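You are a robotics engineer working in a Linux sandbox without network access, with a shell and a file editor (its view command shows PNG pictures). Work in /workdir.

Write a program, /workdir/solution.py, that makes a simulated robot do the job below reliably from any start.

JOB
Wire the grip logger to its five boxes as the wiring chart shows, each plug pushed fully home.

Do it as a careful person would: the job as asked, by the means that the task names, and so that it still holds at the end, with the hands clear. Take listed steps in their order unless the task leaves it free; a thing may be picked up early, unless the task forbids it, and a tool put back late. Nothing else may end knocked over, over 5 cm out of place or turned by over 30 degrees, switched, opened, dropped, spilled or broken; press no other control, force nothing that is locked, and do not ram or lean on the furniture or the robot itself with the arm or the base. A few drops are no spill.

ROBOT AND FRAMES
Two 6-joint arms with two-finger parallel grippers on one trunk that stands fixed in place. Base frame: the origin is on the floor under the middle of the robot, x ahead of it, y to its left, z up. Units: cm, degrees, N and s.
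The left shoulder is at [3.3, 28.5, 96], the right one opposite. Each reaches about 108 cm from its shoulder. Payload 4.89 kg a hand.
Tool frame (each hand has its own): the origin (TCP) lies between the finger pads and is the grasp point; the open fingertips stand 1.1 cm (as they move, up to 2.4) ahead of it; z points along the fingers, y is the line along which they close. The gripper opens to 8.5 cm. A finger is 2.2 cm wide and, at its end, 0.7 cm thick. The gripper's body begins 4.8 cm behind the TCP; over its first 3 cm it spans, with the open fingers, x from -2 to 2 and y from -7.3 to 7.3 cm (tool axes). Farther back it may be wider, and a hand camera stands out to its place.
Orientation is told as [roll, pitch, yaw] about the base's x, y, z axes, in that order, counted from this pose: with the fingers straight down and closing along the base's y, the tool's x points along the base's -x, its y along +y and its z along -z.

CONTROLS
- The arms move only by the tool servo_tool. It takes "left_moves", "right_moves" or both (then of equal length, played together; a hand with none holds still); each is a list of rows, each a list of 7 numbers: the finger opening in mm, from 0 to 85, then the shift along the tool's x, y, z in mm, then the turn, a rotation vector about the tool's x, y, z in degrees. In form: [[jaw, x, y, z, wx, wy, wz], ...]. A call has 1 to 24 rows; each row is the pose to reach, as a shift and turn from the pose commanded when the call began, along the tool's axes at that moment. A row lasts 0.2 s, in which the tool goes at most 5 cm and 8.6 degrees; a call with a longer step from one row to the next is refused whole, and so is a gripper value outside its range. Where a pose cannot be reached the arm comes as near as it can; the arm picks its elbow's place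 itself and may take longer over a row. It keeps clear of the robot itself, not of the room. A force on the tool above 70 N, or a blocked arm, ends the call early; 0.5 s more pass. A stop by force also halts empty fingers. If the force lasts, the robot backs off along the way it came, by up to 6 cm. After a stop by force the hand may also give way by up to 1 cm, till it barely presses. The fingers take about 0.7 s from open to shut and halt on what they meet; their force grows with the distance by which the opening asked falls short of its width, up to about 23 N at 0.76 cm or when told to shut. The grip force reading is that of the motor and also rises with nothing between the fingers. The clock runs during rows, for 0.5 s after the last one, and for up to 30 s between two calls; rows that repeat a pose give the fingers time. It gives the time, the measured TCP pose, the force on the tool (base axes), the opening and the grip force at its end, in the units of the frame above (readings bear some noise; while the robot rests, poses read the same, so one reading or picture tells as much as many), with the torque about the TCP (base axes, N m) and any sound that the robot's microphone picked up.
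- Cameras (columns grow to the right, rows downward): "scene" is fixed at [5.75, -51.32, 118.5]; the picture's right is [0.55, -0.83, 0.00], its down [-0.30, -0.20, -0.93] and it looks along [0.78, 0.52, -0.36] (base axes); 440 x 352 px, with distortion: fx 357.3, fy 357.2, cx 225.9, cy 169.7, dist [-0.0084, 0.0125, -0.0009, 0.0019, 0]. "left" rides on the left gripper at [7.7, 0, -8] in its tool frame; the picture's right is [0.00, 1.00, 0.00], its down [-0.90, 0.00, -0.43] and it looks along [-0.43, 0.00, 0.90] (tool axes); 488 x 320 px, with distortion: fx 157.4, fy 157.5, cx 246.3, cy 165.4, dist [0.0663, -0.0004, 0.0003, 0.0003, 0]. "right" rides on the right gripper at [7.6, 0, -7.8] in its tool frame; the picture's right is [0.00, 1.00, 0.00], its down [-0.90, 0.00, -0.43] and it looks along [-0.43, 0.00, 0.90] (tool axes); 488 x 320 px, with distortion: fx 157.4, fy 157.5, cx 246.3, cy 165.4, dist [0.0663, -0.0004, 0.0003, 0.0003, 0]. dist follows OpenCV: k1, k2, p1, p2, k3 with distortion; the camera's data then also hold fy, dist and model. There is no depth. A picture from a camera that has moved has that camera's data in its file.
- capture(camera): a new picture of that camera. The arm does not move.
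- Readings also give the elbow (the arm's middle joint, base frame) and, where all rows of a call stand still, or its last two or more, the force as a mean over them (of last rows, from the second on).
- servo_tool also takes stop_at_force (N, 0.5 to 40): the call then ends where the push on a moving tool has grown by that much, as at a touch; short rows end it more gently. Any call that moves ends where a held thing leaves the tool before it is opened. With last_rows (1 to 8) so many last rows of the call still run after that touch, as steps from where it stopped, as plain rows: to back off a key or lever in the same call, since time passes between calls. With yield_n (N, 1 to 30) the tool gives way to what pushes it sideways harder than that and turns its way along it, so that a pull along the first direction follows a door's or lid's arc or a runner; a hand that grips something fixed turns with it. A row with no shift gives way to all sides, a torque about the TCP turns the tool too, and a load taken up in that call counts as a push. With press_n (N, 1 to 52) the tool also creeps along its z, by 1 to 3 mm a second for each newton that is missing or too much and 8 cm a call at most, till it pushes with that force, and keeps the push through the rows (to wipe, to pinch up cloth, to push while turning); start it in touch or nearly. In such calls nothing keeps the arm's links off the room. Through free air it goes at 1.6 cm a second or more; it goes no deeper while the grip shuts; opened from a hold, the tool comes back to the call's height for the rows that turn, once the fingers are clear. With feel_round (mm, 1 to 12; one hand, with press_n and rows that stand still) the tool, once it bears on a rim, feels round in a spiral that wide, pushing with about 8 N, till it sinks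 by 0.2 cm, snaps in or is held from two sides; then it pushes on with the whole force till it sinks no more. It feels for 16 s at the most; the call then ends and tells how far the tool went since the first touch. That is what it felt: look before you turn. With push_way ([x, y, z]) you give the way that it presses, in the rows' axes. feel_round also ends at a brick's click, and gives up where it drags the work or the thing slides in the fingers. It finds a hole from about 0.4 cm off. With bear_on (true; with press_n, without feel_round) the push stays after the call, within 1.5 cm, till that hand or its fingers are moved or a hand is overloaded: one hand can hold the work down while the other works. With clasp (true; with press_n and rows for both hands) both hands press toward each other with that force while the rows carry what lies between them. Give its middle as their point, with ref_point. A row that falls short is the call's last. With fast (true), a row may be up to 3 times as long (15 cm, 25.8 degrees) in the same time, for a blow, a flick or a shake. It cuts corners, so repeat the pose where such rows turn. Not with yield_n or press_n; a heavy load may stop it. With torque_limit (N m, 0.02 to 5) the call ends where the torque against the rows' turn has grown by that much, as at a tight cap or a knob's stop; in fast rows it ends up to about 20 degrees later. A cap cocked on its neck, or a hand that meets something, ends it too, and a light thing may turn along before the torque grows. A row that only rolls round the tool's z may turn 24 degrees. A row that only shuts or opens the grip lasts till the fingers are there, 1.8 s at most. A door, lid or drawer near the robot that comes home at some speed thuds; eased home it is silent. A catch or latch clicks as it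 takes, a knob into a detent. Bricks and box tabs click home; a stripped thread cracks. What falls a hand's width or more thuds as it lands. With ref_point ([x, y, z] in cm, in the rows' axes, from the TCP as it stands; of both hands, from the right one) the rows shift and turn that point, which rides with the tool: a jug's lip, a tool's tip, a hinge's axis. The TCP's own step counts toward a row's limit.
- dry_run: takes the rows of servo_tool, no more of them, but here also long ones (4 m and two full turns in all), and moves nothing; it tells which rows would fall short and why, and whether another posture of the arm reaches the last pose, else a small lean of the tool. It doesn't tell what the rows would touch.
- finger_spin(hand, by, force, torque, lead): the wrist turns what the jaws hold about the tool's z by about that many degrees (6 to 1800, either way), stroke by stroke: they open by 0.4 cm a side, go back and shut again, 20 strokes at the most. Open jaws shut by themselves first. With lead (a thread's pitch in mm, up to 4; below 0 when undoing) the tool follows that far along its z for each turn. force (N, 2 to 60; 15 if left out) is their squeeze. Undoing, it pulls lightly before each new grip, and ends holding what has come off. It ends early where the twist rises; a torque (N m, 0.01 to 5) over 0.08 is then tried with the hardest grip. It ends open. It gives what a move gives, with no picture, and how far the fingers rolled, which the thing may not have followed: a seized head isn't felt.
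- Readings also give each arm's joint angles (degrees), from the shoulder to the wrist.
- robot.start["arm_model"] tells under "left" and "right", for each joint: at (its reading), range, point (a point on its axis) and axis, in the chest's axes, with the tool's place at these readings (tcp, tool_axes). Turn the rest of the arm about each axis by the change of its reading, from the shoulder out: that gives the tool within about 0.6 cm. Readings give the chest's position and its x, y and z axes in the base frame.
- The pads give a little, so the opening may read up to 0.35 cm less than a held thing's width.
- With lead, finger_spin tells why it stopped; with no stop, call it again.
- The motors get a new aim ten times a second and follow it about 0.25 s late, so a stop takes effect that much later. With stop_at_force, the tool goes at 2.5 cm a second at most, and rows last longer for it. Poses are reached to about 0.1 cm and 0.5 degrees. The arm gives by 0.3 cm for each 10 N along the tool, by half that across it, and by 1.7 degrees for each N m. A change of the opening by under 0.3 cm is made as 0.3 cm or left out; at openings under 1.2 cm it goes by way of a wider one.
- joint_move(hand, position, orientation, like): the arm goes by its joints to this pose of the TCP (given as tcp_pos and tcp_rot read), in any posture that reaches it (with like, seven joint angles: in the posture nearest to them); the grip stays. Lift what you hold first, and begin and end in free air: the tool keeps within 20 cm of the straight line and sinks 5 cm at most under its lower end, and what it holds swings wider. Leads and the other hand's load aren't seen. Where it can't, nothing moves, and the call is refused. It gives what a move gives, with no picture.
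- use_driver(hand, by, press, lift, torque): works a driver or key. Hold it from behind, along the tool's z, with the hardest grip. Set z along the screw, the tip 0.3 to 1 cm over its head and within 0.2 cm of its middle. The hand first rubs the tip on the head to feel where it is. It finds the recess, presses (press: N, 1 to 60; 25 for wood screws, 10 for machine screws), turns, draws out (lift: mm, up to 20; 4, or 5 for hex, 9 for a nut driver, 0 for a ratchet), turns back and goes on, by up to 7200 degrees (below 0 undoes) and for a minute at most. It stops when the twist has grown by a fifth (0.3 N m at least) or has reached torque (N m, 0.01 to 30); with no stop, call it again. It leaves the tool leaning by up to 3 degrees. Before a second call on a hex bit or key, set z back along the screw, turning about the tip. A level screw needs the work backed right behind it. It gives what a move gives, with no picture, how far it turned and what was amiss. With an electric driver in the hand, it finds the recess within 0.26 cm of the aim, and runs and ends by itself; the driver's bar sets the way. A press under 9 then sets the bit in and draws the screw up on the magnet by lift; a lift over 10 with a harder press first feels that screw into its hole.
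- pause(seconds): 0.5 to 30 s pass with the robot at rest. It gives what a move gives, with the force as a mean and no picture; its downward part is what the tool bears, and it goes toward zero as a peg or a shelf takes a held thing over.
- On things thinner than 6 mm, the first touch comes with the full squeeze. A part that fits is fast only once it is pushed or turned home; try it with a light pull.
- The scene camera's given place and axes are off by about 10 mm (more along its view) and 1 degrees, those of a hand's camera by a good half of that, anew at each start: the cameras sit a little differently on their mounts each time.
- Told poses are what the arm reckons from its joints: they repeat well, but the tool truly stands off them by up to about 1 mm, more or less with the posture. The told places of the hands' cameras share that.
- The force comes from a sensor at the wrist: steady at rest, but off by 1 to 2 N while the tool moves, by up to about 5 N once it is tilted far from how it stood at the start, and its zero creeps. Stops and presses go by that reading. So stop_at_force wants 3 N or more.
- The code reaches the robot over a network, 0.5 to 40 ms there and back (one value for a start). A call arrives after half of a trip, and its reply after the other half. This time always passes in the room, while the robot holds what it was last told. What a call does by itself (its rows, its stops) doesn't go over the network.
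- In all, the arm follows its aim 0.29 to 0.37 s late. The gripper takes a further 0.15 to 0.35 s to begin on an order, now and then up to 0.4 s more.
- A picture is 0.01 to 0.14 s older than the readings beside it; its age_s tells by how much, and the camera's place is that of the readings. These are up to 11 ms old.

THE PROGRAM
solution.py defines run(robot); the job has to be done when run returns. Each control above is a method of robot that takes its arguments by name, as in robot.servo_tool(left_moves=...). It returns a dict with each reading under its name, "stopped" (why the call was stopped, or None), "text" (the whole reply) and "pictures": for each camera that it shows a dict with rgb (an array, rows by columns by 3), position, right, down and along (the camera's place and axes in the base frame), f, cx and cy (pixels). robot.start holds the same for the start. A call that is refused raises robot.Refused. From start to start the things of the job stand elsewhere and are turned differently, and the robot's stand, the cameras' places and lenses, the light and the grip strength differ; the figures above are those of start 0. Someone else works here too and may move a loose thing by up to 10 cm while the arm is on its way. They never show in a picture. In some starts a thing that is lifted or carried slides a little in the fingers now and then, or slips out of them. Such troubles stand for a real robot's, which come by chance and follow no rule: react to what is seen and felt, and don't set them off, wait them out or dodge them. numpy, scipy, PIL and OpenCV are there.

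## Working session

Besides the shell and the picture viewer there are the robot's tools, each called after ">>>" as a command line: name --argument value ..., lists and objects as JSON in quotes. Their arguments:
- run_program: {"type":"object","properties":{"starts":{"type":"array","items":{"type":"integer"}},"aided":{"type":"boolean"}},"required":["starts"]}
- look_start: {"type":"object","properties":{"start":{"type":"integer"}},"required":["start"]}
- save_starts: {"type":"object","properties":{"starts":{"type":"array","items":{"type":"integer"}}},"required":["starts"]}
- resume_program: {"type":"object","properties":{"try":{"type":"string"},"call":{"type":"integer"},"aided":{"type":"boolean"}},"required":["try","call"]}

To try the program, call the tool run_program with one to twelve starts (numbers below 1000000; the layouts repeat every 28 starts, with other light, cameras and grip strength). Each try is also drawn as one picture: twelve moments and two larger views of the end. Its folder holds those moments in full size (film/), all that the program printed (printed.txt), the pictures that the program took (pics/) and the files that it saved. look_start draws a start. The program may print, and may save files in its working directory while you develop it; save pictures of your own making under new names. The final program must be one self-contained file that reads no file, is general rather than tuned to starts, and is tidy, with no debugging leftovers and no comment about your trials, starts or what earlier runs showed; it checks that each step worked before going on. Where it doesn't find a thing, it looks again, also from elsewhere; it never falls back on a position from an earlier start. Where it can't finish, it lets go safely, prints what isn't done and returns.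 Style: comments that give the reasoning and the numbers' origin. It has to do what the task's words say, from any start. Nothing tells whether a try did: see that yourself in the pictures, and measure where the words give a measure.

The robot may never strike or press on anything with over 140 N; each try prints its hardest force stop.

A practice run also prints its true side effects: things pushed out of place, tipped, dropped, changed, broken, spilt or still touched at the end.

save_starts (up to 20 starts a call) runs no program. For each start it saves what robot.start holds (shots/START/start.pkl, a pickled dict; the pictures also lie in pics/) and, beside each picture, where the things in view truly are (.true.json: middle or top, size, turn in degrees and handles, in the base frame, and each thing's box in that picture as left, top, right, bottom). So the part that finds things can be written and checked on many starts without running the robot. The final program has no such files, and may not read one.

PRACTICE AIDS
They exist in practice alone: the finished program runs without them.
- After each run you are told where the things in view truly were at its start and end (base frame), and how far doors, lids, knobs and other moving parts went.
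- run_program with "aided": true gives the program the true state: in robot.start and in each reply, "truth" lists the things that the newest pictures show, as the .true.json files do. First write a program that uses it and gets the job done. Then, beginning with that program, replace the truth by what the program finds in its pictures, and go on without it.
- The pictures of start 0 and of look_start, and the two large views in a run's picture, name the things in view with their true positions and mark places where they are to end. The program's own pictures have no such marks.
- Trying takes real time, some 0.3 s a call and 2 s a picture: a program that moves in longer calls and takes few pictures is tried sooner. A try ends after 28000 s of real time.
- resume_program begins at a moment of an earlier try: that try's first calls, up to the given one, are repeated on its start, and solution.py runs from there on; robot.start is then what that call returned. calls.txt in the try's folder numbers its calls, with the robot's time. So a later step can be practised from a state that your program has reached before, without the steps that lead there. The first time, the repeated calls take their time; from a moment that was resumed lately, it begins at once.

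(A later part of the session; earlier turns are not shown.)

```bash
cd /workdir; cat src/60_job.py
```

```text
# ------------------------------------------------------------------ handling a plug

STIFFNESS = 31.0      # N per cm by which the arm gives under a push on a plug
PUSH = 24.0           # the stiffest plug goes home with about 18; from about 28 it slides in the pads
ROLL = 50.0           # a flat plug that stands on its side tips over from 41 degrees


class Hold:
    """One grasp, from closing the fingers to letting go."""

    def __init__(self, rig, row, grasp):
        self.rig, self.row, self.grasp, self.hand = rig, row, grasp, grasp.hand
        self.width = None

    def take(self, above=TRAVEL_Z):
        """Come down and pinch. True if the fingers hold something of the expected width."""
        rig, hand, grasp = self.rig, self.hand, self.grasp
        rig.jaws[hand] = grasp.opening
        arrived = (rig.move(hand, grasp.pose.at_height(above), grasp.pose.moved(3.0 * UP))
                   and rig.move(hand, grasp.pose, step=0.5, stop_at_force=12.0))
        note_hand(rig, hand, "down")  #D
        if arrived:
            self.width = rig.set_jaws(hand, 0.0)
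            note_hand(rig, hand, "shut", look=True)  #D
            grasp.offset[2] = grasp.plug.centre[2] - rig.tool(hand)[0][2]
            if (self.is_square() or self.is_on_side()) if grasp.on_body else 0.15 < self.width < 1.0:
                return True
        self.let_go(max(grasp.opening, rig.width(hand) + 0.5))
        return False

    def is_square(self):
        """Whether the pads lie on the body's two sides; a cord caught with it adds 0.15 cm and more."""
        return abs(self.width - PLUGS[self.grasp.plug.lead].width) < 0.1

    def is_on_side(self):
        return not self.is_square() and abs(self.width - PLUGS[self.grasp.plug.lead].height) < 0.1

    def holds(self):
        return self.rig.width(self.hand) > self.width - 0.15

    def let_go(self, opening):
        rig, hand = self.rig, self.hand
        rig.set_jaws(hand, opening)
        pose = rig.pose(hand)
        clear = pose.moved(-3.0 * pose.axes[:, 2])
        rig.move(hand, clear, replace(clear.at_height(TRAVEL_Z), roll=0.0), step=3.0)

    def carry(self, goal):
        """Lift the plug and bring it to 2.5 cm over a pose. True if it is still held."""
        rig, hand, row = self.rig, self.hand, self.row
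        path = [rig.pose(hand).moved(0.5 * UP)]
        # Nearer to the row than 6.5 cm, a plug could rise into a seated one or swing into a housing.
        grip = path[0].place + fingertip(self.width) * path[0].axes[:, 2]
        path.append(path[0].moved(-max(row.depth(grip) + 6.5, 0.0) * row.inward))
        over = goal.moved(2.5 * UP)
        if np.linalg.norm((over.place - path[-1].place)[:2]) > 3.0 or over.place[2] > path[0].place[2] + 3.0:
            path += [path[-1].at_height(CARRY_Z), goal.at_height(CARRY_Z)]
        else:
            path.append(path[-1].at_height(over.place[2]))
        arrived = rig.move(hand, *path, over, step=3.0)
        note_hand(rig, hand, "carried")  #D
        return arrived and self.holds()

    def lay_down(self, pose, roll=0.0):
        """Lay the plug on the bench; with a roll, so that it tips over as the fingers open."""
        rig, hand, grasp = self.rig, self.hand, self.grasp
        if roll:
            body = pose.axes.T @ frame(pose.yaw) @ grasp.offset
            rolled = within_spin(hand, replace(pose, roll=roll))
            rolled = rolled.moved((pose.axes - rolled.axes) @ body)
            lowest = (rolled.place + gripper_points(grasp.opening) @ rolled.axes.T)[:, 2].min()
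            pose = rolled.moved((BENCH_Z + 0.1 - lowest) * UP)
        note("lay", pose.place, round(pose.yaw), roll)  #D
        if self.carry(pose):
            rig.move(hand, pose, step=0.4, stop_at_force=6.0)
        note_hand(rig, hand, "laid", look=True)  #D
        self.let_go(grasp.opening)

    def short_of(self, socket):
        home = self.grasp.carrying(seated_plug(socket, self.row))
        return (home.place - self.rig.tool(self.hand)[0]) @ self.row.inward

    def pushing(self):
        return (self.unloaded - self.rig.force(self.hand)) @ self.row.inward

    def aim_for(self, force):
        """Shift the hand's aim by as much as gives that push if the plug stays where it is."""
        shift = (force - self.pushing()) / STIFFNESS
        self.rig.nudge(self.hand, shift * self.row.inward, math.ceil(abs(shift) / 0.35) or 1)

    def push(self, socket):
        for _ in range(9):
            if self.pushing() > PUSH - 2.5 or self.short_of(socket) < -0.5 or not self.holds():
                break
            self.aim_for(PUSH)
        note("    push", round(self.short_of(socket), 2), round(self.pushing(), 1), self.rig.width(self.hand))  #D

    def push_and_try(self, socket):
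        """Push the plug in as far as it goes. True if it then withstands a light pull."""
        self.push(socket)
        self.aim_for(-6.0)
        note("    pull", round(self.short_of(socket), 2), round(self.pushing(), 1))  #D
        return self.holds() and self.pushing() < -2.5

    def feel_for_hole(self):
        rig, hand = self.rig, self.hand
        way = [float(part) for part in self.row.inward @ rig.tool(hand)[1]]
        rig.servo({hand: [(np.zeros(3), np.zeros(3))] * 2}, press_n=12.0, feel_round=5.0, push_way=way)
        note_hand(rig, hand, "FEEL", look=True)  #D

    def seat(self, socket):
        """Push the plug, which is at the hole or in it, home and let go. False if it isn't in."""
        rig, hand = self.rig, self.hand
        self.unloaded = rig.force(hand)
        if not self.push_and_try(socket):
            if not self.holds():
                return False
            self.feel_for_hole()
            if not self.push_and_try(socket):
                return False
        self.push(socket)
        for _ in range(2):
            # Where the plug sits askew in the pads it jams; let go, it lines up with the hole.
            if -0.4 < self.short_of(socket) < 0.4:
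                break
            note("REGRIP")  #D
            self.aim_for(0.0)
            rig.set_jaws(hand, self.width + 0.6)
            rig.nudge(hand, min(self.short_of(socket), 0.0) * self.row.inward)
            rig.set_jaws(hand, 0.0)
            self.push(socket)
        self.aim_for(3.0)
        self.let_go(self.width + 1.0)
        return True

    def insert(self, socket):
        rig, hand = self.rig, self.hand
        before = self.grasp.before(socket, self.row)
        if not (self.carry(before) and rig.move(hand, before, step=0.5, stop_at_force=10.0)):
            return False
        note_hand(rig, hand, "before", look=True)  #D
        if self.seat(socket):
            return True
        note_hand(rig, hand, "BLOCKED", look=True)  #D
        rig.move(hand, before, step=0.5)
        return False


# ------------------------------------------------------------------ the job

OVERVIEW_X, OVERVIEW_Z = -18.0, BENCH_Z + 25.0    # of the camera; x counts from the row's front
PARKED = {hand: Pose(np.array([52.0, 45.0 * side_of(hand), 100.0]), 0.0) for hand in HANDS}
# For each hand, the views that fix the sockets: the camera's place from the logger's middle socket
# (ahead, to the left, up), then yaw and tilt. The wide angles between them give the depth.
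SURVEY = {
    "left": (((-18.5, 33.0, 12.5), -35.0, 38.0), ((-19.0, 21.0, 9.0), 0.0, 42.0),
             ((-18.5, 9.0, 12.5), 30.0, 38.0), ((-14.5, 16.0, 19.5), 0.0, 10.0)),
    "right": (((-18.5, -12.0, 12.5), -35.0, 38.0), ((-19.0, -23.0, 9.0), 0.0, 42.0),
              ((-18.5, -35.0, 12.5), 35.0, 38.0), ((-14.5, -22.0, 19.5), 0.0, 10.0)),
}
SWEEP = {"left": (8.0, 32.0), "right": (-16.0, -40.0)}    # overviews, along the row
# A lead that is done hangs over the bench between its sockets, so those leads come first whose
# plugs lie under another's span.
ORDER = ("green", "yellow", "white", "black", "red")


class Job:
    def __init__(self, robot):
        self.rig = Rig(robot)
        self.row = None
        self.loose = {lead: [] for lead in PLUGS}     # the plugs last seen lying on the bench
        self.plans = []       # made since the last time that anything was touched
        self.failed = []      # grasps that came to nothing
        self.hand = "right"   # the one that is over the bench

    # ---- looking

    def look_with_both(self, poses):
        self.rig.jaws = dict.fromkeys(HANDS, 8.5)
        self.rig.follow({hand: [pose] for hand, pose in poses.items()})
        return [self.rig.look(hand) for hand in poses]

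    def overview(self, y, x=OVERVIEW_X):
        return camera_pose((self.row.middle[0] + x, y, OVERVIEW_Z), 0.0, 5.0)

    def sweep(self):
        return [view for ys in zip(SWEEP["left"], SWEEP["right"]) for view in self.look_with_both(
            {hand: self.overview(self.row.middle[1] + y) for hand, y in zip(HANDS, ys)})]

    def survey(self):
        """Find the sockets and correct the cameras' mounts. True if that worked."""
        views = []
        for aside, back in ((20.0, 0.0), (32.0, 3.0), (14.0, 5.0)):
            views += self.look_with_both({
                hand: camera_pose((ROW_X - 20.0 - back, aside * side_of(hand) - 4.0, BENCH_Z + 17.0), 0.0, 32.0)
                for hand in HANDS})
            self.row = find_row(views)
            if self.row:
                break
        else:
            return False
        for stops in zip(SURVEY["left"], SURVEY["right"]):
            views += self.look_with_both({hand: camera_pose(self.row.middle + eye, yaw, tilt)
                                          for hand, (eye, yaw, tilt) in zip(HANDS, stops)})
        overviews = self.sweep()
        self.row, self.rig.mounts, agreeing = adjust(views + overviews, self.row)
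        note("survey", self.row.middle, self.row.yaw, self.rig.mounts, agreeing)  #D
        for view in overviews:
            self.take_stock(view, *PLUGS)
        return min(agreeing.values()) >= 10

    def open_sockets(self, lead):
        return [s for s in self.row.sockets if s.lead == lead and not s.filled]

    def take_stock(self, view, *leads):
        """Bring the lists of loose plugs up to date with what a view shows."""
        plan = Plan(view, self.row)
        self.plans = self.plans[-3:] + [plan]
        for lead in leads:
            found = [plug for plug in plan.find_plugs(lead) if plan.slant(plug.centre[:2]) < 1.3]
            for plug in found:
                misses = sum(np.linalg.norm(f.plug.centre - plug.centre) < 1.5 for f in self.failed)
                plug.match -= 0.1 * plan.slant(plug.centre[:2]) + 0.06 * misses
            found += [old for old in self.loose[lead] if not plan.shows(old.centre[:2])
                      and all(np.linalg.norm(plug.centre - old.centre) > 2.5 for plug in found)]
            self.loose[lead] = sorted(found, key=lambda p: -p.match)[:len(self.open_sockets(lead))]
        note_plugs(self, view, leads)  #D

    def bring(self, hand, pose):
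        """Take a hand to a pose over the bench, and the other one out of its way."""
        rig, other, self.hand = self.rig, HANDS[hand == "left"], hand
        paths = {}
        for name, goal in ((hand, pose), (other, PARKED[other])):
            now = rig.pose(name)
            if name == hand or not rig.is_at(name, goal, 1.0):
                paths[name] = [now.at_height(TRAVEL_Z), goal] if now.place[2] < TRAVEL_Z - 1.0 else [goal]
        return rig.follow(paths)

    def look_from(self, pose):
        """A view from that pose, by the hand on that side; near the middle, by the one at work."""
        aside = pose.place[1] + 10.0 * side_of(self.hand)
        hand = min(HANDS, key=lambda h: (not in_reach(h, pose), -aside * side_of(h)))
        self.rig.jaws[hand] = 8.5
        self.bring(hand, pose)
        return self.rig.look(hand)

    def search(self, lead, effort):
        """Look for the lead's loose plugs: where they were, then from other sides, then everywhere."""
        known = self.loose[lead] or self.open_sockets(lead)
        y = np.mean([thing.centre[1] if isinstance(thing, Plug) else thing.place[1] for thing in known])
        self.plans = []
        for aside, x in ((0.0, OVERVIEW_X), (-14.0, -12.0), (14.0, -12.0), (-30.0, OVERVIEW_X), (30.0, OVERVIEW_X))[:effort]:
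            self.take_stock(self.look_from(self.overview(np.clip(y + aside, -58.0, 50.0), x)), lead)
            if len(self.loose[lead]) == len(self.open_sockets(lead)):
                return

    # ---- wiring

    def choose(self, lead):
        """The plug to take next, its socket, and where the lead's other end is."""
        plugs, sockets = sorted(self.loose[lead], key=lambda p: -p.centre[1]), self.open_sockets(lead)
        if len(plugs) == 1:
            seated = [s.place for s in self.row.sockets if s.lead == lead and s.filled]
            return plugs[0], min(sockets, key=lambda s: np.linalg.norm(s.place - plugs[0].centre)), next(iter(seated), None)
        # The left plug goes into the left socket, so that the lead never crosses itself. That end
        # comes first which draws the cord out, as a slack cord may fall on the other plug.
        options = [(plug, socket, other.centre) for plug, socket, other in zip(plugs, sockets, plugs[::-1])]
        return max(options, key=lambda o: np.linalg.norm(o[1].place - o[2]) - 10.0 * o[1].failures)

    def aim(self, plug, socket, partner):
        """Hover over the plug until a picture from right above confirms it. Gives a planner and its grasp."""
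        for _ in range(4):
            grasp = Planner(self.row, self.plans, plug, socket, partner).grasp(self.failed)
            if grasp is None:
                break
            hand, above = grasp.hand, grasp.pose.at_height(TRAVEL_Z)
            spots = [within_spin(hand, above.moved(ahead * heading(above.yaw))) for ahead in (6.0, 4.0, 2.0)]
            self.rig.jaws[hand] = 8.5
            self.bring(hand, next((spot for spot in spots if in_reach(hand, spot)), above))
            self.take_stock(self.rig.look(hand), plug.lead)
            old, plug = plug, min(self.loose[plug.lead], key=lambda p: np.linalg.norm(p.centre - plug.centre), default=plug)
            moved = np.linalg.norm(plug.centre - old.centre)
            if plug is old or moved > 8.0:
                break
            planner = Planner(self.row, self.plans, plug, socket, partner)
            grasp = planner.grasp(self.failed)
            if grasp and grasp.hand == hand and moved < 4.0 and abs(grasp.pose.yaw - above.yaw) < 45.0:
                return planner, grasp
        return None, None

    def attempt(self, plug, socket, partner):
        """Take one plug to its socket, or at least to a better place. True if either was done."""
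        note("TASK", plug.lead, plug.centre, round(plug.yaw), socket.name)  #D
        planner, grasp = self.aim(plug, socket, partner)
        if grasp is None:
            note("NOGRASP")  #D
            return False
        note_pick(grasp, grasp.serves(socket, self.row))  #D
        hold = Hold(self.rig, self.row, grasp)
        if not hold.take():
            self.failed.append(grasp)
            return False
        on_side = grasp.on_body and hold.is_on_side()
        # The fingers tell better than the picture whether the plug lay flat, and so how high it is held.
        grasp.offset[2] += lying_plug(plug.lead, plug.centre, 0.0, on_side).centre[2] - grasp.plug.centre[2]
        grasp.plug.on_side = on_side
        direct = grasp.serves(socket, self.row)
        self.loose[plug.lead].remove(grasp.plug)
        if direct and hold.insert(socket):
            socket.filled = True
            note("SEATED")  #D
            return True
        here = self.rig.pose(grasp.hand)
        if hold.holds():
            pose = planner.resting_pose(grasp, here.yaw, planner.spots()) or grasp.pose
            hold.lay_down(pose, on_side * ROLL * (-1) ** socket.failures)
        else:
            note("LOST")  #D
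            pose = here
            hold.let_go(grasp.opening)
        self.loose[plug.lead].append(lying_plug(plug.lead, pose.place, pose.yaw))
        return not direct and not on_side

    def wire(self, lead):
        for _ in range(14):
            sockets = self.open_sockets(lead)
            if not sockets:
                return
            self.search(lead, 5)
            if not self.loose[lead]:
                note("NOTFOUND")  #D
                return
            plug, socket, partner = self.choose(lead)
            if not self.attempt(plug, socket, partner):
                socket.failures += 1

    def inspect(self):
        """Look at each seated plug from above. One that doesn't look home is felt and pushed again."""
        row, gaps = self.row, {}
        for socket in row.sockets:
            if socket.filled and socket not in gaps:
                eye = socket.place + row.axes @ (-3.0, -4.0, TRAVEL_Z + 7.9 - SOCKET_Z)
                plan = Plan(self.look_from(camera_pose(eye, row.yaw - 90.0, 0.0)), row)
                for other in row.sockets:
                    if other is socket or (other.filled and other not in gaps and plan.slant(other.place[:2]) < 0.4):
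                        gaps[other] = plan.gap(other, row)
                        note_gap(self, plan, other, gaps[other])  #D
        doubtful = [socket for socket, gap in gaps.items() if gap is None or gap > 0.25]
        for socket in doubtful:
            socket.filled = False
            socket.filled = self.push_again(socket, gaps[socket] or 0.0)
        return not doubtful

    def push_again(self, socket, gap):
        note("TASK", socket.lead, socket.place, 0, "AGAIN " + socket.name)  #D
        plug = seated_plug(socket, self.row, gap)
        grasps = [g for g in grasps_of(plug, self.row, pushing_grip(plug.shape)) if g.serves(socket, self.row)]
        if not grasps:
            return False
        grasp = min(grasps, key=lambda g: g.cost)
        self.rig.jaws[grasp.hand] = grasp.opening
        self.bring(grasp.hand, grasp.pose.at_height(TRAVEL_Z))
        hold = Hold(self.rig, self.row, grasp)
        if not hold.take():
            return False
        if hold.seat(socket):
            return True
        hold.let_go(grasp.opening)
        return False

    def withdraw(self):
        rig = self.rig
        for _ in range(3):
            if rig.follow({hand: [rig.pose(hand).at_height(max(TRAVEL_Z, rig.pose(hand).place[2])), PARKED[hand]]
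                           for hand in HANDS}):
                return


def run(robot):
    job = Job(robot)
    if job.survey():
        for _ in range(3):
            for lead in ORDER:
                job.wire(lead)
            job.inspect()
            if all(socket.filled for socket in job.row.sockets):
                break
        missing = [f"{s.lead} lead in {s.name}" for s in job.row.sockets if not s.filled]
    else:
        missing = ["everything, as the sockets weren't found"]
    job.withdraw()
    print("Not done: " + ", ".join(missing) if missing else "All ten plugs are home.")
```

```bash
cd /workdir; cat dev/hooks.py dev/build.py dev/story.py dev/brief.py dev/pl.py dev/lib.py dev/bench.py dev/bench_rep.py dev/mock.py; ls runs
```

```text
import pickle as _pk, traceback as _tb
np.set_printoptions(suppress=True, linewidth=250, precision=2)
_LOG = []; _S = {}
def note(*a):
    clock = _S['rig'].reading['clock'] if 'rig' in _S else 0
    with open('dev.txt', 'a') as f: print('%5.0f c%d' % (clock, _S.get('n', 0)), *a, file=f)
def _true(t):
    lead = t['name'].split()[0]; sh = PLUGS[lead]; yaw = wrap(t['yaw'] + 90)
    p = Plug(lead, np.array(t['centre'], float) + frame(yaw, 90 - t['tilt'])[:, 0] * (RELIEF - sh.pin) / 2, yaw); p.pitch = 90 - t['tilt']
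    return p
def _truth():
    return [_true(t) for t in _S.get('truth') or [] if t['name'].endswith('plug')]
def note_grip(along, cost, tip):
    _S['grips'] = (_S.get('grips', []) + ['%.1f:%.0f%s' % (along, cost, '^' * (tip > .3))])[-6:]
def note_pick(g, direct):
    note('pick', g.hand[0].upper(), 'yaw%.0f' % g.pose.yaw, 't%.0f' % g.pose.tilt, 'a%.1f' % g.along, 'B' * g.backwards + 'D' * bool(direct), '|', *_S['grips'][-6 if g.plug.shape is JACK else -5:])
def note_gap(job, plan, socket, gap):
    q = [q for q in plan.view.truth if q.lead == socket.lead and np.linalg.norm(q.centre - socket.place) < 5]
    true = (seated_plug(socket, job.row).centre - q[0].centre) if q else None
    note('gap', socket.name, 'v%d' % plan.view.index, 'm%.2f short %.2f aside %.2f' % plan.last, 'true', true)
def note_plugs(job, view, leads):
    T = view.truth; out = []
    for p in [p for lead in leads for p in job.loose[lead]]:
        Q = [q for q in T if q.lead == p.lead]
        s = '%s(%.0f,%.0f,%.0f)%.2f' % (p.lead[0], p.centre[0], p.centre[1], p.yaw, p.match) + 'S' * p.on_side
        if Q:
            q = min(Q, key=lambda q: np.linalg.norm(q.centre - p.centre)); d = (p.centre - q.centre) @ frame(q.yaw)
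            if np.linalg.norm(d) < 6 and (np.abs(d).max() > .3 or abs(wrap(p.yaw - q.yaw)) > 8): s += '[!%.1f %.1f %.1f %.0f]' % (*d, wrap(p.yaw - q.yaw))
        out.append(s)
    note('  stock v%d' % view.index, ' '.join(out))
def note_hand(rig, hand, tag, home=None, look=False):
    tcp, axes = rig.tool(hand); r = rig.reading; s = ''
    if home is not None: s += ' rel ' + str(tcp - home)
    if look:
        v = rig.look(hand); _LOG[-1]['tag'] = tag; s += ' v%d' % v.index
        Q = [q for q in v.truth if np.linalg.norm(q.centre - tcp) < (14 if tag.startswith('seated') else 5)]
        if Q:
            q = min(Q, key=lambda q: np.linalg.norm(q.centre - tcp)); yaw = r[hand + '_tcp_rot'][2]
            s += ' TRUE %s %s off %s dyaw %.0f pitch %.0f' % (q.lead, q.centre, (q.centre - tcp) @ frame(yaw), wrap(q.yaw - yaw), q.pitch)
    note('   ', tag, tcp, 'F', rig.force(hand), 'w', rig.width(hand), (r['stopped'] or '')[:50], s)
class _Spy:
    def __init__(s, robot): s.robot = robot; s.start = robot.start; s.Refused = robot.Refused
    def __getattr__(s, name):
        def call(**kw):
            r = getattr(s.robot, name)(**kw); _S['n'] = _S.get('n', 0) + 1
            if name == 'capture': _S['truth'] = r.get('truth'); _S['pic'] = r['pictures'][kw['camera']]
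            elif r.get('stopped'): note('    STOP', r['stopped'][:200])
            if name != 'capture':
                for l in r['text'].split('\n'):
                    if any(k in l for k in ('sound', 'click', 'thud', 'short', 'feel', 'felt')): note('    TEXT', l[:200])
            return r
        return call
_look = Rig.look
def _spy_look(rig, hand):
    _S['rig'] = rig
    v = _look(rig, hand); v.truth = _truth(); v.index = len(_LOG)
    p = {k: x for k, x in _S['pic'].items()}
    _LOG.append(dict(hand=hand, picture=p, tcp=v.tcp, tool=v.tool, opening=v.opening, truth=_S['truth'], call=_S['n'], tag=''))
    return v
Rig.look = _spy_look
_init = Job.__init__
def _spy_init(job, robot):
    _init(job, robot); _S['job'] = job; _S['rig'] = job.rig
Job.__init__ = _spy_init
_run = run
def run(robot):
    try:
        _run(_Spy(robot))
    except Exception:
        note(_tb.format_exc()); print(_tb.format_exc()[-600:])
    job = _S['job']
    _pk.dump(dict(views=_LOG, mounts=job.rig.mounts, places=job.row and [s.place for s in job.row.sockets], yaw=job.row and job.row.yaw), open('log.pkl', 'wb'))
import glob, sys, re
text = ''.join(open(f).read().rstrip('\n') + '\n' for f in sorted(glob.glob('/workdir/src/*.py')))
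text = re.sub(r'\n+(# -{20})', r'\n\n\n\1', text)
if sys.argv[1] == 'final':
    text = ''.join(l for l in text.splitlines(True) if not l.rstrip().endswith('#D'))
else:
    text += open('/workdir/dev/hooks.py').read()
    if len(sys.argv) > 2: text += '\n' + open(sys.argv[2]).read()
compile(text, 'solution.py', 'exec')
open('/workdir/solution.py', 'w').write(text)
print(len(text.splitlines()), 'lines')
import sys,re,glob
# one line per attempt
runs=[r.split('/')[-1] for a in sys.argv[1:] for r in sorted(glob.glob('/workdir/runs/'+a+'*'))]
for run in runs:
    print('==',run); cur=''; gaps=''
    for l in open('/workdir/runs/'+run+'/dev.txt'):
        l=re.sub(r'\s+',' ',l.strip()).replace('[ ','[').replace(' ]',']'); w=l.split(' ')
        if len(w)<3: continue
        k=w[2]; v=re.search(r' (v\d+)',l); v=v.group(1) if v else ''
        off=re.search(r'off \[(\S+) (\S+) (\S+)\] dyaw (\S+) pitch (\S+)',l)
        odd=off and (abs(float(off[4]))>3 or abs(float(off[5]))>2); off='(%.1f%s)'%(float(off[1]),' y%s p%s'%(off[4],off[5]) if odd else '') if off else ''
        F=re.search(r'F \[(\S+) (\S+) (\S+)\] w (\S+)',l)
        if k=='TASK':
            if cur: print(cur)
            m=re.search(r'TASK (\w+) \[(\S+) (\S+) \S+\] (.*)',l); cur='%s %s %s(%.0f,%.0f) %s:'%(w[0],w[1],m[1][0],float(m[2]),float(m[3]),m[4].replace('FINGER','F'))
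        elif k=='stock': last=v
        elif k=='pick':
            a,b=' '.join(w[3:]).split('|'); cur+=' '+last+' '+a.replace('yaw','').replace(' t6','').strip()+(' {%s}'%' '.join(x.split(':')[1] for x in b.split()) if ':0' not in b.split()[0] else '')
        elif k=='down' and float(F[3])>4: cur+=' downF%s'%F[3]
        elif k=='shut': cur+=' w%s%s'%(F[4],off)
        elif k=='before': cur+=' b%s'%off
        elif k=='push': cur+=' P%s/%.0f'%(w[3],float(w[4]))
        elif k=='pull': cur+=' %.0fN'%float(w[4])
        elif k=='lay': m=re.search(r'\[(\S+) (\S+) \S+\] (\S+) (\S+)',l); cur+=' lay(%.0f,%.0f,%s%s)'%(float(m[1]),float(m[2]),m[3],' roll'+m[4] if float(m[4]) else '')
        elif k=='gap':
            m=re.search(r'gap (.*) v\d+ m(\S+) short (\S+) aside (\S+) true (.*)',l); t=m[5].strip('[').split(' ')[0]
            cur+=('\n  gaps' if 'gaps' not in cur else '')+' %s:%s/%s/%s'%(m[1][:2]+m[1][-1],m[2],m[3],t)
        elif k=='STOP': cur+=' STOP:'+l.split(':',1)[-1][:22]
        elif k=='SEATED': cur+=' OK'
        elif k=='TEXT' and 'thud' in l: cur+=' thud'
        elif k.isupper() and k!='TEXT': cur+=' '+k+(' '+v if v else '')
        elif k in ('Traceback','File') or 'Error' in l: print(l)
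    print(cur)
import sys,re
# brief.py run_folder [from to] : compact log
lo=float(sys.argv[2]) if len(sys.argv)>2 else 0; hi=float(sys.argv[3]) if len(sys.argv)>3 else 1e9
skip=sys.argv[4].split(',') if len(sys.argv)>4 else ['stock','near','ease','down','carried']
for l in open(sys.argv[1]+'/dev.txt'):
    try: t=float(l[:5])
    except: print(l.rstrip()); continue
    if lo<=t<=hi and not any((' '+k+' ') in l for k in skip):
        l=re.sub(r'\s+',' ',l.strip()).replace('[ ','[').replace(' ]',']')
        l=re.sub(r'(shut|before|probe|push|blocked|seated [A-Z ]+|carried|down|near|ease) \[[^\]]*\]',r'\1',l)
        print(l[:230])
# plan crops: python3 dev/pl.py COLS HALF RUN:i@x,y ...   (raw picture if no @)
exec(open('/workdir/dev/lib.py').read())
ims=[]; C={}; half=float(sys.argv[2]); N=280
for a in sys.argv[3:]:
    if ':' in a: run,a=a.split(':')
    if run not in C: C[run]=load(run)
    V,row=C[run]
    if '@' in a:
        i,xy=a.split('@'); xy=[float(t) for t in xy.split(',')]
    else: i=a; xy=None
    v=V[int(i)]
    if xy is None: ims.append(raw(v,scale=N/260)); continue
    g=plane_grid(np.array([xy[0]+half,xy[1]+half,PLAN_Z+.3]),heading(-90),heading(180),N,N,2*half/N)
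    c,sh=v.sample(g); c=c*min(150/np.median(c[sh]),2) if sh.any() else c
    ims.append(label(c.clip(0,255).astype(np.uint8),'%s v%s %s'%(run.split('start')[1],i,v.tag)))
sheet(ims,int(sys.argv[1]))
import glob, pickle, json, sys, time
import numpy as np
np.set_printoptions(suppress=True, linewidth=200, precision=2)
for f in sorted(glob.glob('/workdir/src/*.py')):
    exec(compile(open(f).read(), f, 'exec'))
def load_old(s):
    L = pickle.load(open(f'/workdir/runs/006_start{s}/log.pkl', 'rb'))
    return [View(p['cam'], p, p['pos'], p['R'], 8.5, np.zeros(6)) for p in L]
def start_truth(s):
    T = {}
    for c in ('scene', 'left', 'right'):
        for t in json.load(open(f'/workdir/shots/{s%28}/pics/000_{c}.true.json'))['things']:
            if 'plug' in t['name']: T[(t['name'], tuple(t['centre']))] = t
    return list(T.values())
def true_plug(t):
    lead=t['name'].split()[0]; sh=PLUGS[lead]; yaw=wrap(t['yaw']+90)
    c=np.array(t['centre'],float)+heading(yaw)*(RELIEF-sh.pin)/2
    p=Plug(lead,c,yaw); p.pitch=90-t['tilt']; return p
COL={'red':(255,0,0),'yellow':(255,255,0),'green':(0,255,0),'black':(80,80,255),'white':(255,255,255)}
def draw_plan(P,plugs=(),scale=1):
    a=(P.tint*130).clip(0,255); a[~P.shown]*=.4
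    b=np.zeros_like(a)+P.shown[...,None]*30
    for k,c in P.colours.items(): b+=c[...,None]*np.array(COL[k])
    out=[]
    for im in (a,b):
        im=cv2.resize(im.clip(0,255).astype(np.uint8),None,fx=scale,fy=scale,interpolation=cv2.INTER_CUBIC)
        for p in plugs:
            for part in p.parts():
                h=cv2.convexHull(np.round(((P.cells(P.cast(part))+.5)*scale-.5)*16).astype(np.int32)); cv2.polylines(im,[h],True,(0,255,255),1,cv2.LINE_AA,4)
        out.append(im.transpose(1,0,2)[::-1,::-1])
    return out
def true_plug2(t):
    lead = t['name'].split()[0]; sh = PLUGS[lead]; yaw = wrap(t['yaw'] + 90)
    p=Plug(lead, np.array(t['centre'], float) + frame(yaw, 90 - t['tilt'])[:, 0] * (RELIEF - sh.pin) / 2, yaw); p.pitch=90 - t['tilt']; return p
def load(run):
    D=pickle.load(open(f'/workdir/runs/{run}/log.pkl','rb')); V=[]
    for i,e in enumerate(D['views']):
        v=View(e['hand'],e['picture'],e['tcp'],e['tool'],e['opening'],D['mounts'][e['hand']]); v.tag=e['tag']; v.index=i; v.call=e['call']
        v.truth=[true_plug2(t) for t in e['truth'] or [] if t['name'].endswith('plug')]; V.append(v)
    return V,Row(D['places'],D['yaw'])
def label(im,t):
    im=np.ascontiguousarray(im); cv2.putText(im,t,(3,13),0,.45,(0,255,255),1,cv2.LINE_AA); return im
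def sheet(ims,cols,name='/workdir/view/a.png'):
    H=max(i.shape[0] for i in ims); W=max(i.shape[1] for i in ims)
    ims=[cv2.copyMakeBorder(np.ascontiguousarray(i.clip(0,255).astype(np.uint8)),0,H-i.shape[0]+2,0,W-i.shape[1]+2,0) for i in ims]
    while len(ims)%cols: ims.append(ims[0]*0)
    cv2.imwrite(name,np.vstack([np.hstack(ims[i:i+cols]) for i in range(0,len(ims),cols)])[...,::-1])
def raw(v,box=(60,320,114,374),scale=1.5):
    im=v.rgb[::-1,::-1][box[0]:box[1],box[2]:box[3]].astype(np.uint8)
    return label(cv2.resize(im,None,fx=scale,fy=scale,interpolation=cv2.INTER_CUBIC),'v%d %s'%(v.index,v.tag))
# detector benchmark: python3 dev/bench.py RUN... ; writes /tmp/bench_RUN.pkl
exec(open('/workdir/dev/lib.py').read())
import os
leads=os.environ.get('LEADS','black,red,yellow,white,green').split(',')
for run in sys.argv[1:]:
    V,row=load(run); R=[]; t0=time.time(); last={}
    for v in V[10:]:
        if v.tag or v.tcp[2]<86: continue
        for s in row.sockets: s.filled=any(q.lead==s.lead and np.linalg.norm(q.centre-s.place)<2.6 and q.centre[2]>77 for q in v.truth)
        P=Plan(v,row)
        for lead in leads:
            T=[q for q in v.truth if q.lead==lead and q.centre[2]<76.2]
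            if not any(P.shows(q.centre[:2]) for q in T): continue
            key=tuple(np.round([*v.eye,*[x for q in T for x in q.centre]]))
            if key in last: continue
            last[key]=1
            F=P.find_plugs(lead)
            R.append((run,v.index,lead,[(q.centre,q.yaw,q.pitch,P.shows(q.centre[:2]),P.slant(q.centre[:2])) for q in T],[(p.centre,p.yaw,p.match,getattr(p,'sure',0),getattr(p,'on_side',False)) for p in F]))
    pickle.dump(R,open('/tmp/bench_%s.pkl'%run,'wb')); print(run,len(R),round(time.time()-t0))
exec(open('/workdir/dev/lib.py').read())
R=[r for f in sorted(glob.glob('/tmp/bench_*.pkl')) for r in pickle.load(open(f,'rb'))]
bad=[]
for lead in PLUGS:
    E=[];miss=0;flip=0;n=0;fp=[];tm=[];off=0
    for run,i,l,T,F in R:
        if l!=lead: continue
        for c,yaw,pitch,shown,slant in T:
            if not shown: continue
            n+=1; G=[f for f in F if np.linalg.norm((f[0]-c)[:2])<1.6]
            if not G: miss+=1; bad.append((run,i,lead,c,'miss')); continue
            f=G[0]; d=(f[0]-c)@frame(yaw); a=wrap(f[1]-yaw); tm.append(f[2])
            if lead in('white','green') and (f[4] or c[2]>74.8 or (run,lead) in (('009_start0','green'),) and i>100): continue
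            if abs(a)>90: flip+=1; bad.append((run,i,lead,c,'flip %.2f %.2f'%(f[2],f[3]))); continue
            if abs(d[0])>.4 or abs(d[1])>.3 or abs(a)>10: off+=1; bad.append((run,i,lead,c,'off %.1f %.1f %.0f m%.2f'%(d[0],d[1],a,f[2])))
            elif slant<.3: E.append((d[0],d[1],a))
        for f in F:
            if all(np.linalg.norm((f[0]-t[0])[:2])>1.6 for t in T):
                fp.append(f[2])
                if f[2]>.6: bad.append((run,i,lead,f[0],'FP %.2f'%f[2]))
    if n: print(lead,'n',n,'miss',miss,'flip',flip,'off',off,'mean',np.mean(E,0),'sd',np.std(E,0),'match pct',np.percentile(tm,[5,25,50]),'FP',len(fp),np.sort(fp)[::-1][:6])
pickle.dump(bad,open('/tmp/bad.pkl','wb'))
if len(sys.argv)>1:
    sel=[b for b in bad if any(k in b[2]+b[4] for k in sys.argv[1].split(','))]; print(len(sel))
    sel=sel[::max(1,len(sel)//24+(len(sel)%24>0))][:24]; C={}; ims=[]
    for run,i,lead,c,why in sel:
        if run not in C: C[run]=load(run)
        V,row=C[run]; v=V[i]
        for s in row.sockets: s.filled=any(q.lead==s.lead and np.linalg.norm(q.centre-s.place)<2.6 and q.centre[2]>77 for q in v.truth)
        P=Plan(v,row); F=[p for p in P.find_plugs(lead)]
        a,b=draw_plan(P,(),2)[0],draw_plan(P,F,2)[1]
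        u,w=(P.cells(c[:2])*2).astype(int); u=a.shape[0]-u; w=a.shape[1]-w
        crop=lambda im:np.pad(im,((70,70),(70,70),(0,0)))[u:u+140,w:w+140]
        ims.append(label(np.hstack([crop(a),crop(b)]),'%s:%d %s'%(run[-4:].replace('art',''),i,why)))
    sheet(ims,4)
# kinematic stand-in: real pictures for the survey, true plug list afterwards
import sys, pickle, os, random
os.makedirs('/tmp/mock', exist_ok=True); os.chdir('/tmp/mock'); open('dev.txt', 'w').close()
exec(compile(open('/workdir/solution.py').read(), 'solution.py', 'exec'))
import json
s = int(sys.argv[1]); fail = float(sys.argv[2]) if len(sys.argv) > 2 else 0; random.seed(s)
T = {}
for c in ('scene', 'left', 'right'):
    for t in json.load(open(f'/workdir/shots/{s}/pics/000_{c}.true.json'))['things']:
        if 'plug' in t['name']: T[tuple(t['centre'])] = _true(t)
P = list(T.values()); y0 = (-2, -12, -7, 3)[s % 4]
class Mock:
    Refused = RuntimeError
    def __init__(m):
        m.start = pickle.load(open(f'/workdir/shots/{s}/start.pkl', 'rb')); m.r = {k: v for k, v in m.start.items()}; m.held = {}; m.lag = {}; m.stuck = {}
        m.R = {h: np.diag([-1., 1, -1]) for h in HANDS}
    def servo_tool(m, **kw):
        m.r = dict(m.r); m.r['stopped'] = None; m.r['text'] = ''
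        for h in HANDS:
            rows = kw.get(h + '_moves')
            if not rows: continue
            assert 1 <= len(rows) <= 24, len(rows)
            a = np.vstack([np.zeros(7), rows]); assert (a[:, 0] >= 0).all() and (a[:, 0] <= 85).all()
            assert np.linalg.norm(np.diff(a[:, 1:4], axis=0), axis=1).max() <= 50
            Q = Rotation.from_rotvec(a[:, 4:], degrees=True); d = np.degrees((Q[:-1].inv() * Q[1:]).magnitude()); assert d.max() <= 8.6, d
            assert np.linalg.norm(np.diff(a[:, 4:], axis=0), axis=1).max() <= 9.5, a
            p = np.array(m.r[h + '_tcp_pos']) + m.R[h] @ a[-1, 1:4] / 10; m.R[h] = m.R[h] @ Q[-1].as_matrix()
            F = np.zeros(3); p = p + m.lag.get(h, 0); m.lag[h] = 0
            if h in m.held and p[2] < 81 and p[0] > 82:
                q, off, _ = m.held[h]; lim = 86.5 - q.shape.length / 2 - off[0]
                if p[0] > lim or (m.stuck.get(h) and p[0] > lim - .3):
                    m.stuck[h] = 1; F[0] = -(p[0] - lim) * 31; m.lag[h] = np.array([p[0] - lim, 0, 0]); p[0] = lim
            else: m.stuck[h] = 0
            m.r[h + '_contact_force'] = list(F)
            m.r[h + '_tcp_pos'] = list(p); e = Rotation.from_matrix(m.R[h] * (-1, 1, -1)).as_euler('xyz', degrees=True); m.r[h + '_tcp_rot'] = list(e)
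            jaw = a[-1, 0] / 10
            if jaw < .1 and h not in m.held:
                q = [q for q in P if np.linalg.norm(q.centre - p) < 3.2]
                if q and random.random() >= fail: m.held[h] = (q[0], (q[0].centre - p) @ frame(e[2]), 180 * round(wrap(q[0].yaw - e[2]) / 180)); P.remove(q[0])
            if h in m.held:
                q, off, turn = m.held[h]; q.centre = p + frame(e[2]) @ off; q.yaw = wrap(e[2] + turn)
                if jaw > q.shape.width or random.random() < fail / 6:
                    del m.held[h]
                    if q.centre[0] < 84 or jaw < .1: q.centre[2] = 74 + q.shape.height / 2; q.centre[0] = min(q.centre[0], 80); P.append(q)
                else: jaw = q.shape.width
            m.r[h + '_width'] = jaw; m.r['clock'] += .2 * len(rows) + .5
        return m.r
    def capture(m, camera):
        h = camera; p = dict(m.start['pictures'][h]); R = m.R[h]
        p.update(position=np.array(m.r[h + '_tcp_pos']) + R @ CAMERA_AT, right=R @ (0, 1, 0), down=R @ (-.9, 0, -.43), along=R @ (-.43, 0, .9))
        p['rgb'] = p['rgb'] * 0 + 120
        return dict(pictures={h: p})
ROW = lambda: Row([np.array([86.5, y0 + o, 77.6]) for _, _, o in CHART])
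find_row = lambda views: ROW()
adjust = lambda views, row: (row, dict.fromkeys(HANDS, np.zeros(6)), dict.fromkeys(HANDS, 30))
Plan.find_plugs = lambda plan, lead: [Plug(q.lead, q.centre.copy(), q.yaw) for q in P if q.lead == lead and plan.slant(q.centre[:2]) < 1.2]
Plan.gap = lambda plan, s, row: (setattr(plan, 'last', (1, 0, 0)), 0.0 if random.random() >= fail else None)[1]
if os.path.exists('/workdir/dev/mock_extra.py'): exec(open('/workdir/dev/mock_extra.py').read())
run(Mock()); print('clock', _S['rig'].reading['clock'], 'calls', _S['n'], 'views', len(_LOG))
002_start1
004_start0
005_start0
006_start0
006_start15
006_start22
006_start23
006_start26
006_start4
007_start0
008_start0
008_start1
008_start2
008_start3
009_start0
009_start1
009_start2
009_start3
010_start1
011_start0
011_start1
011_start2
011_start5
```

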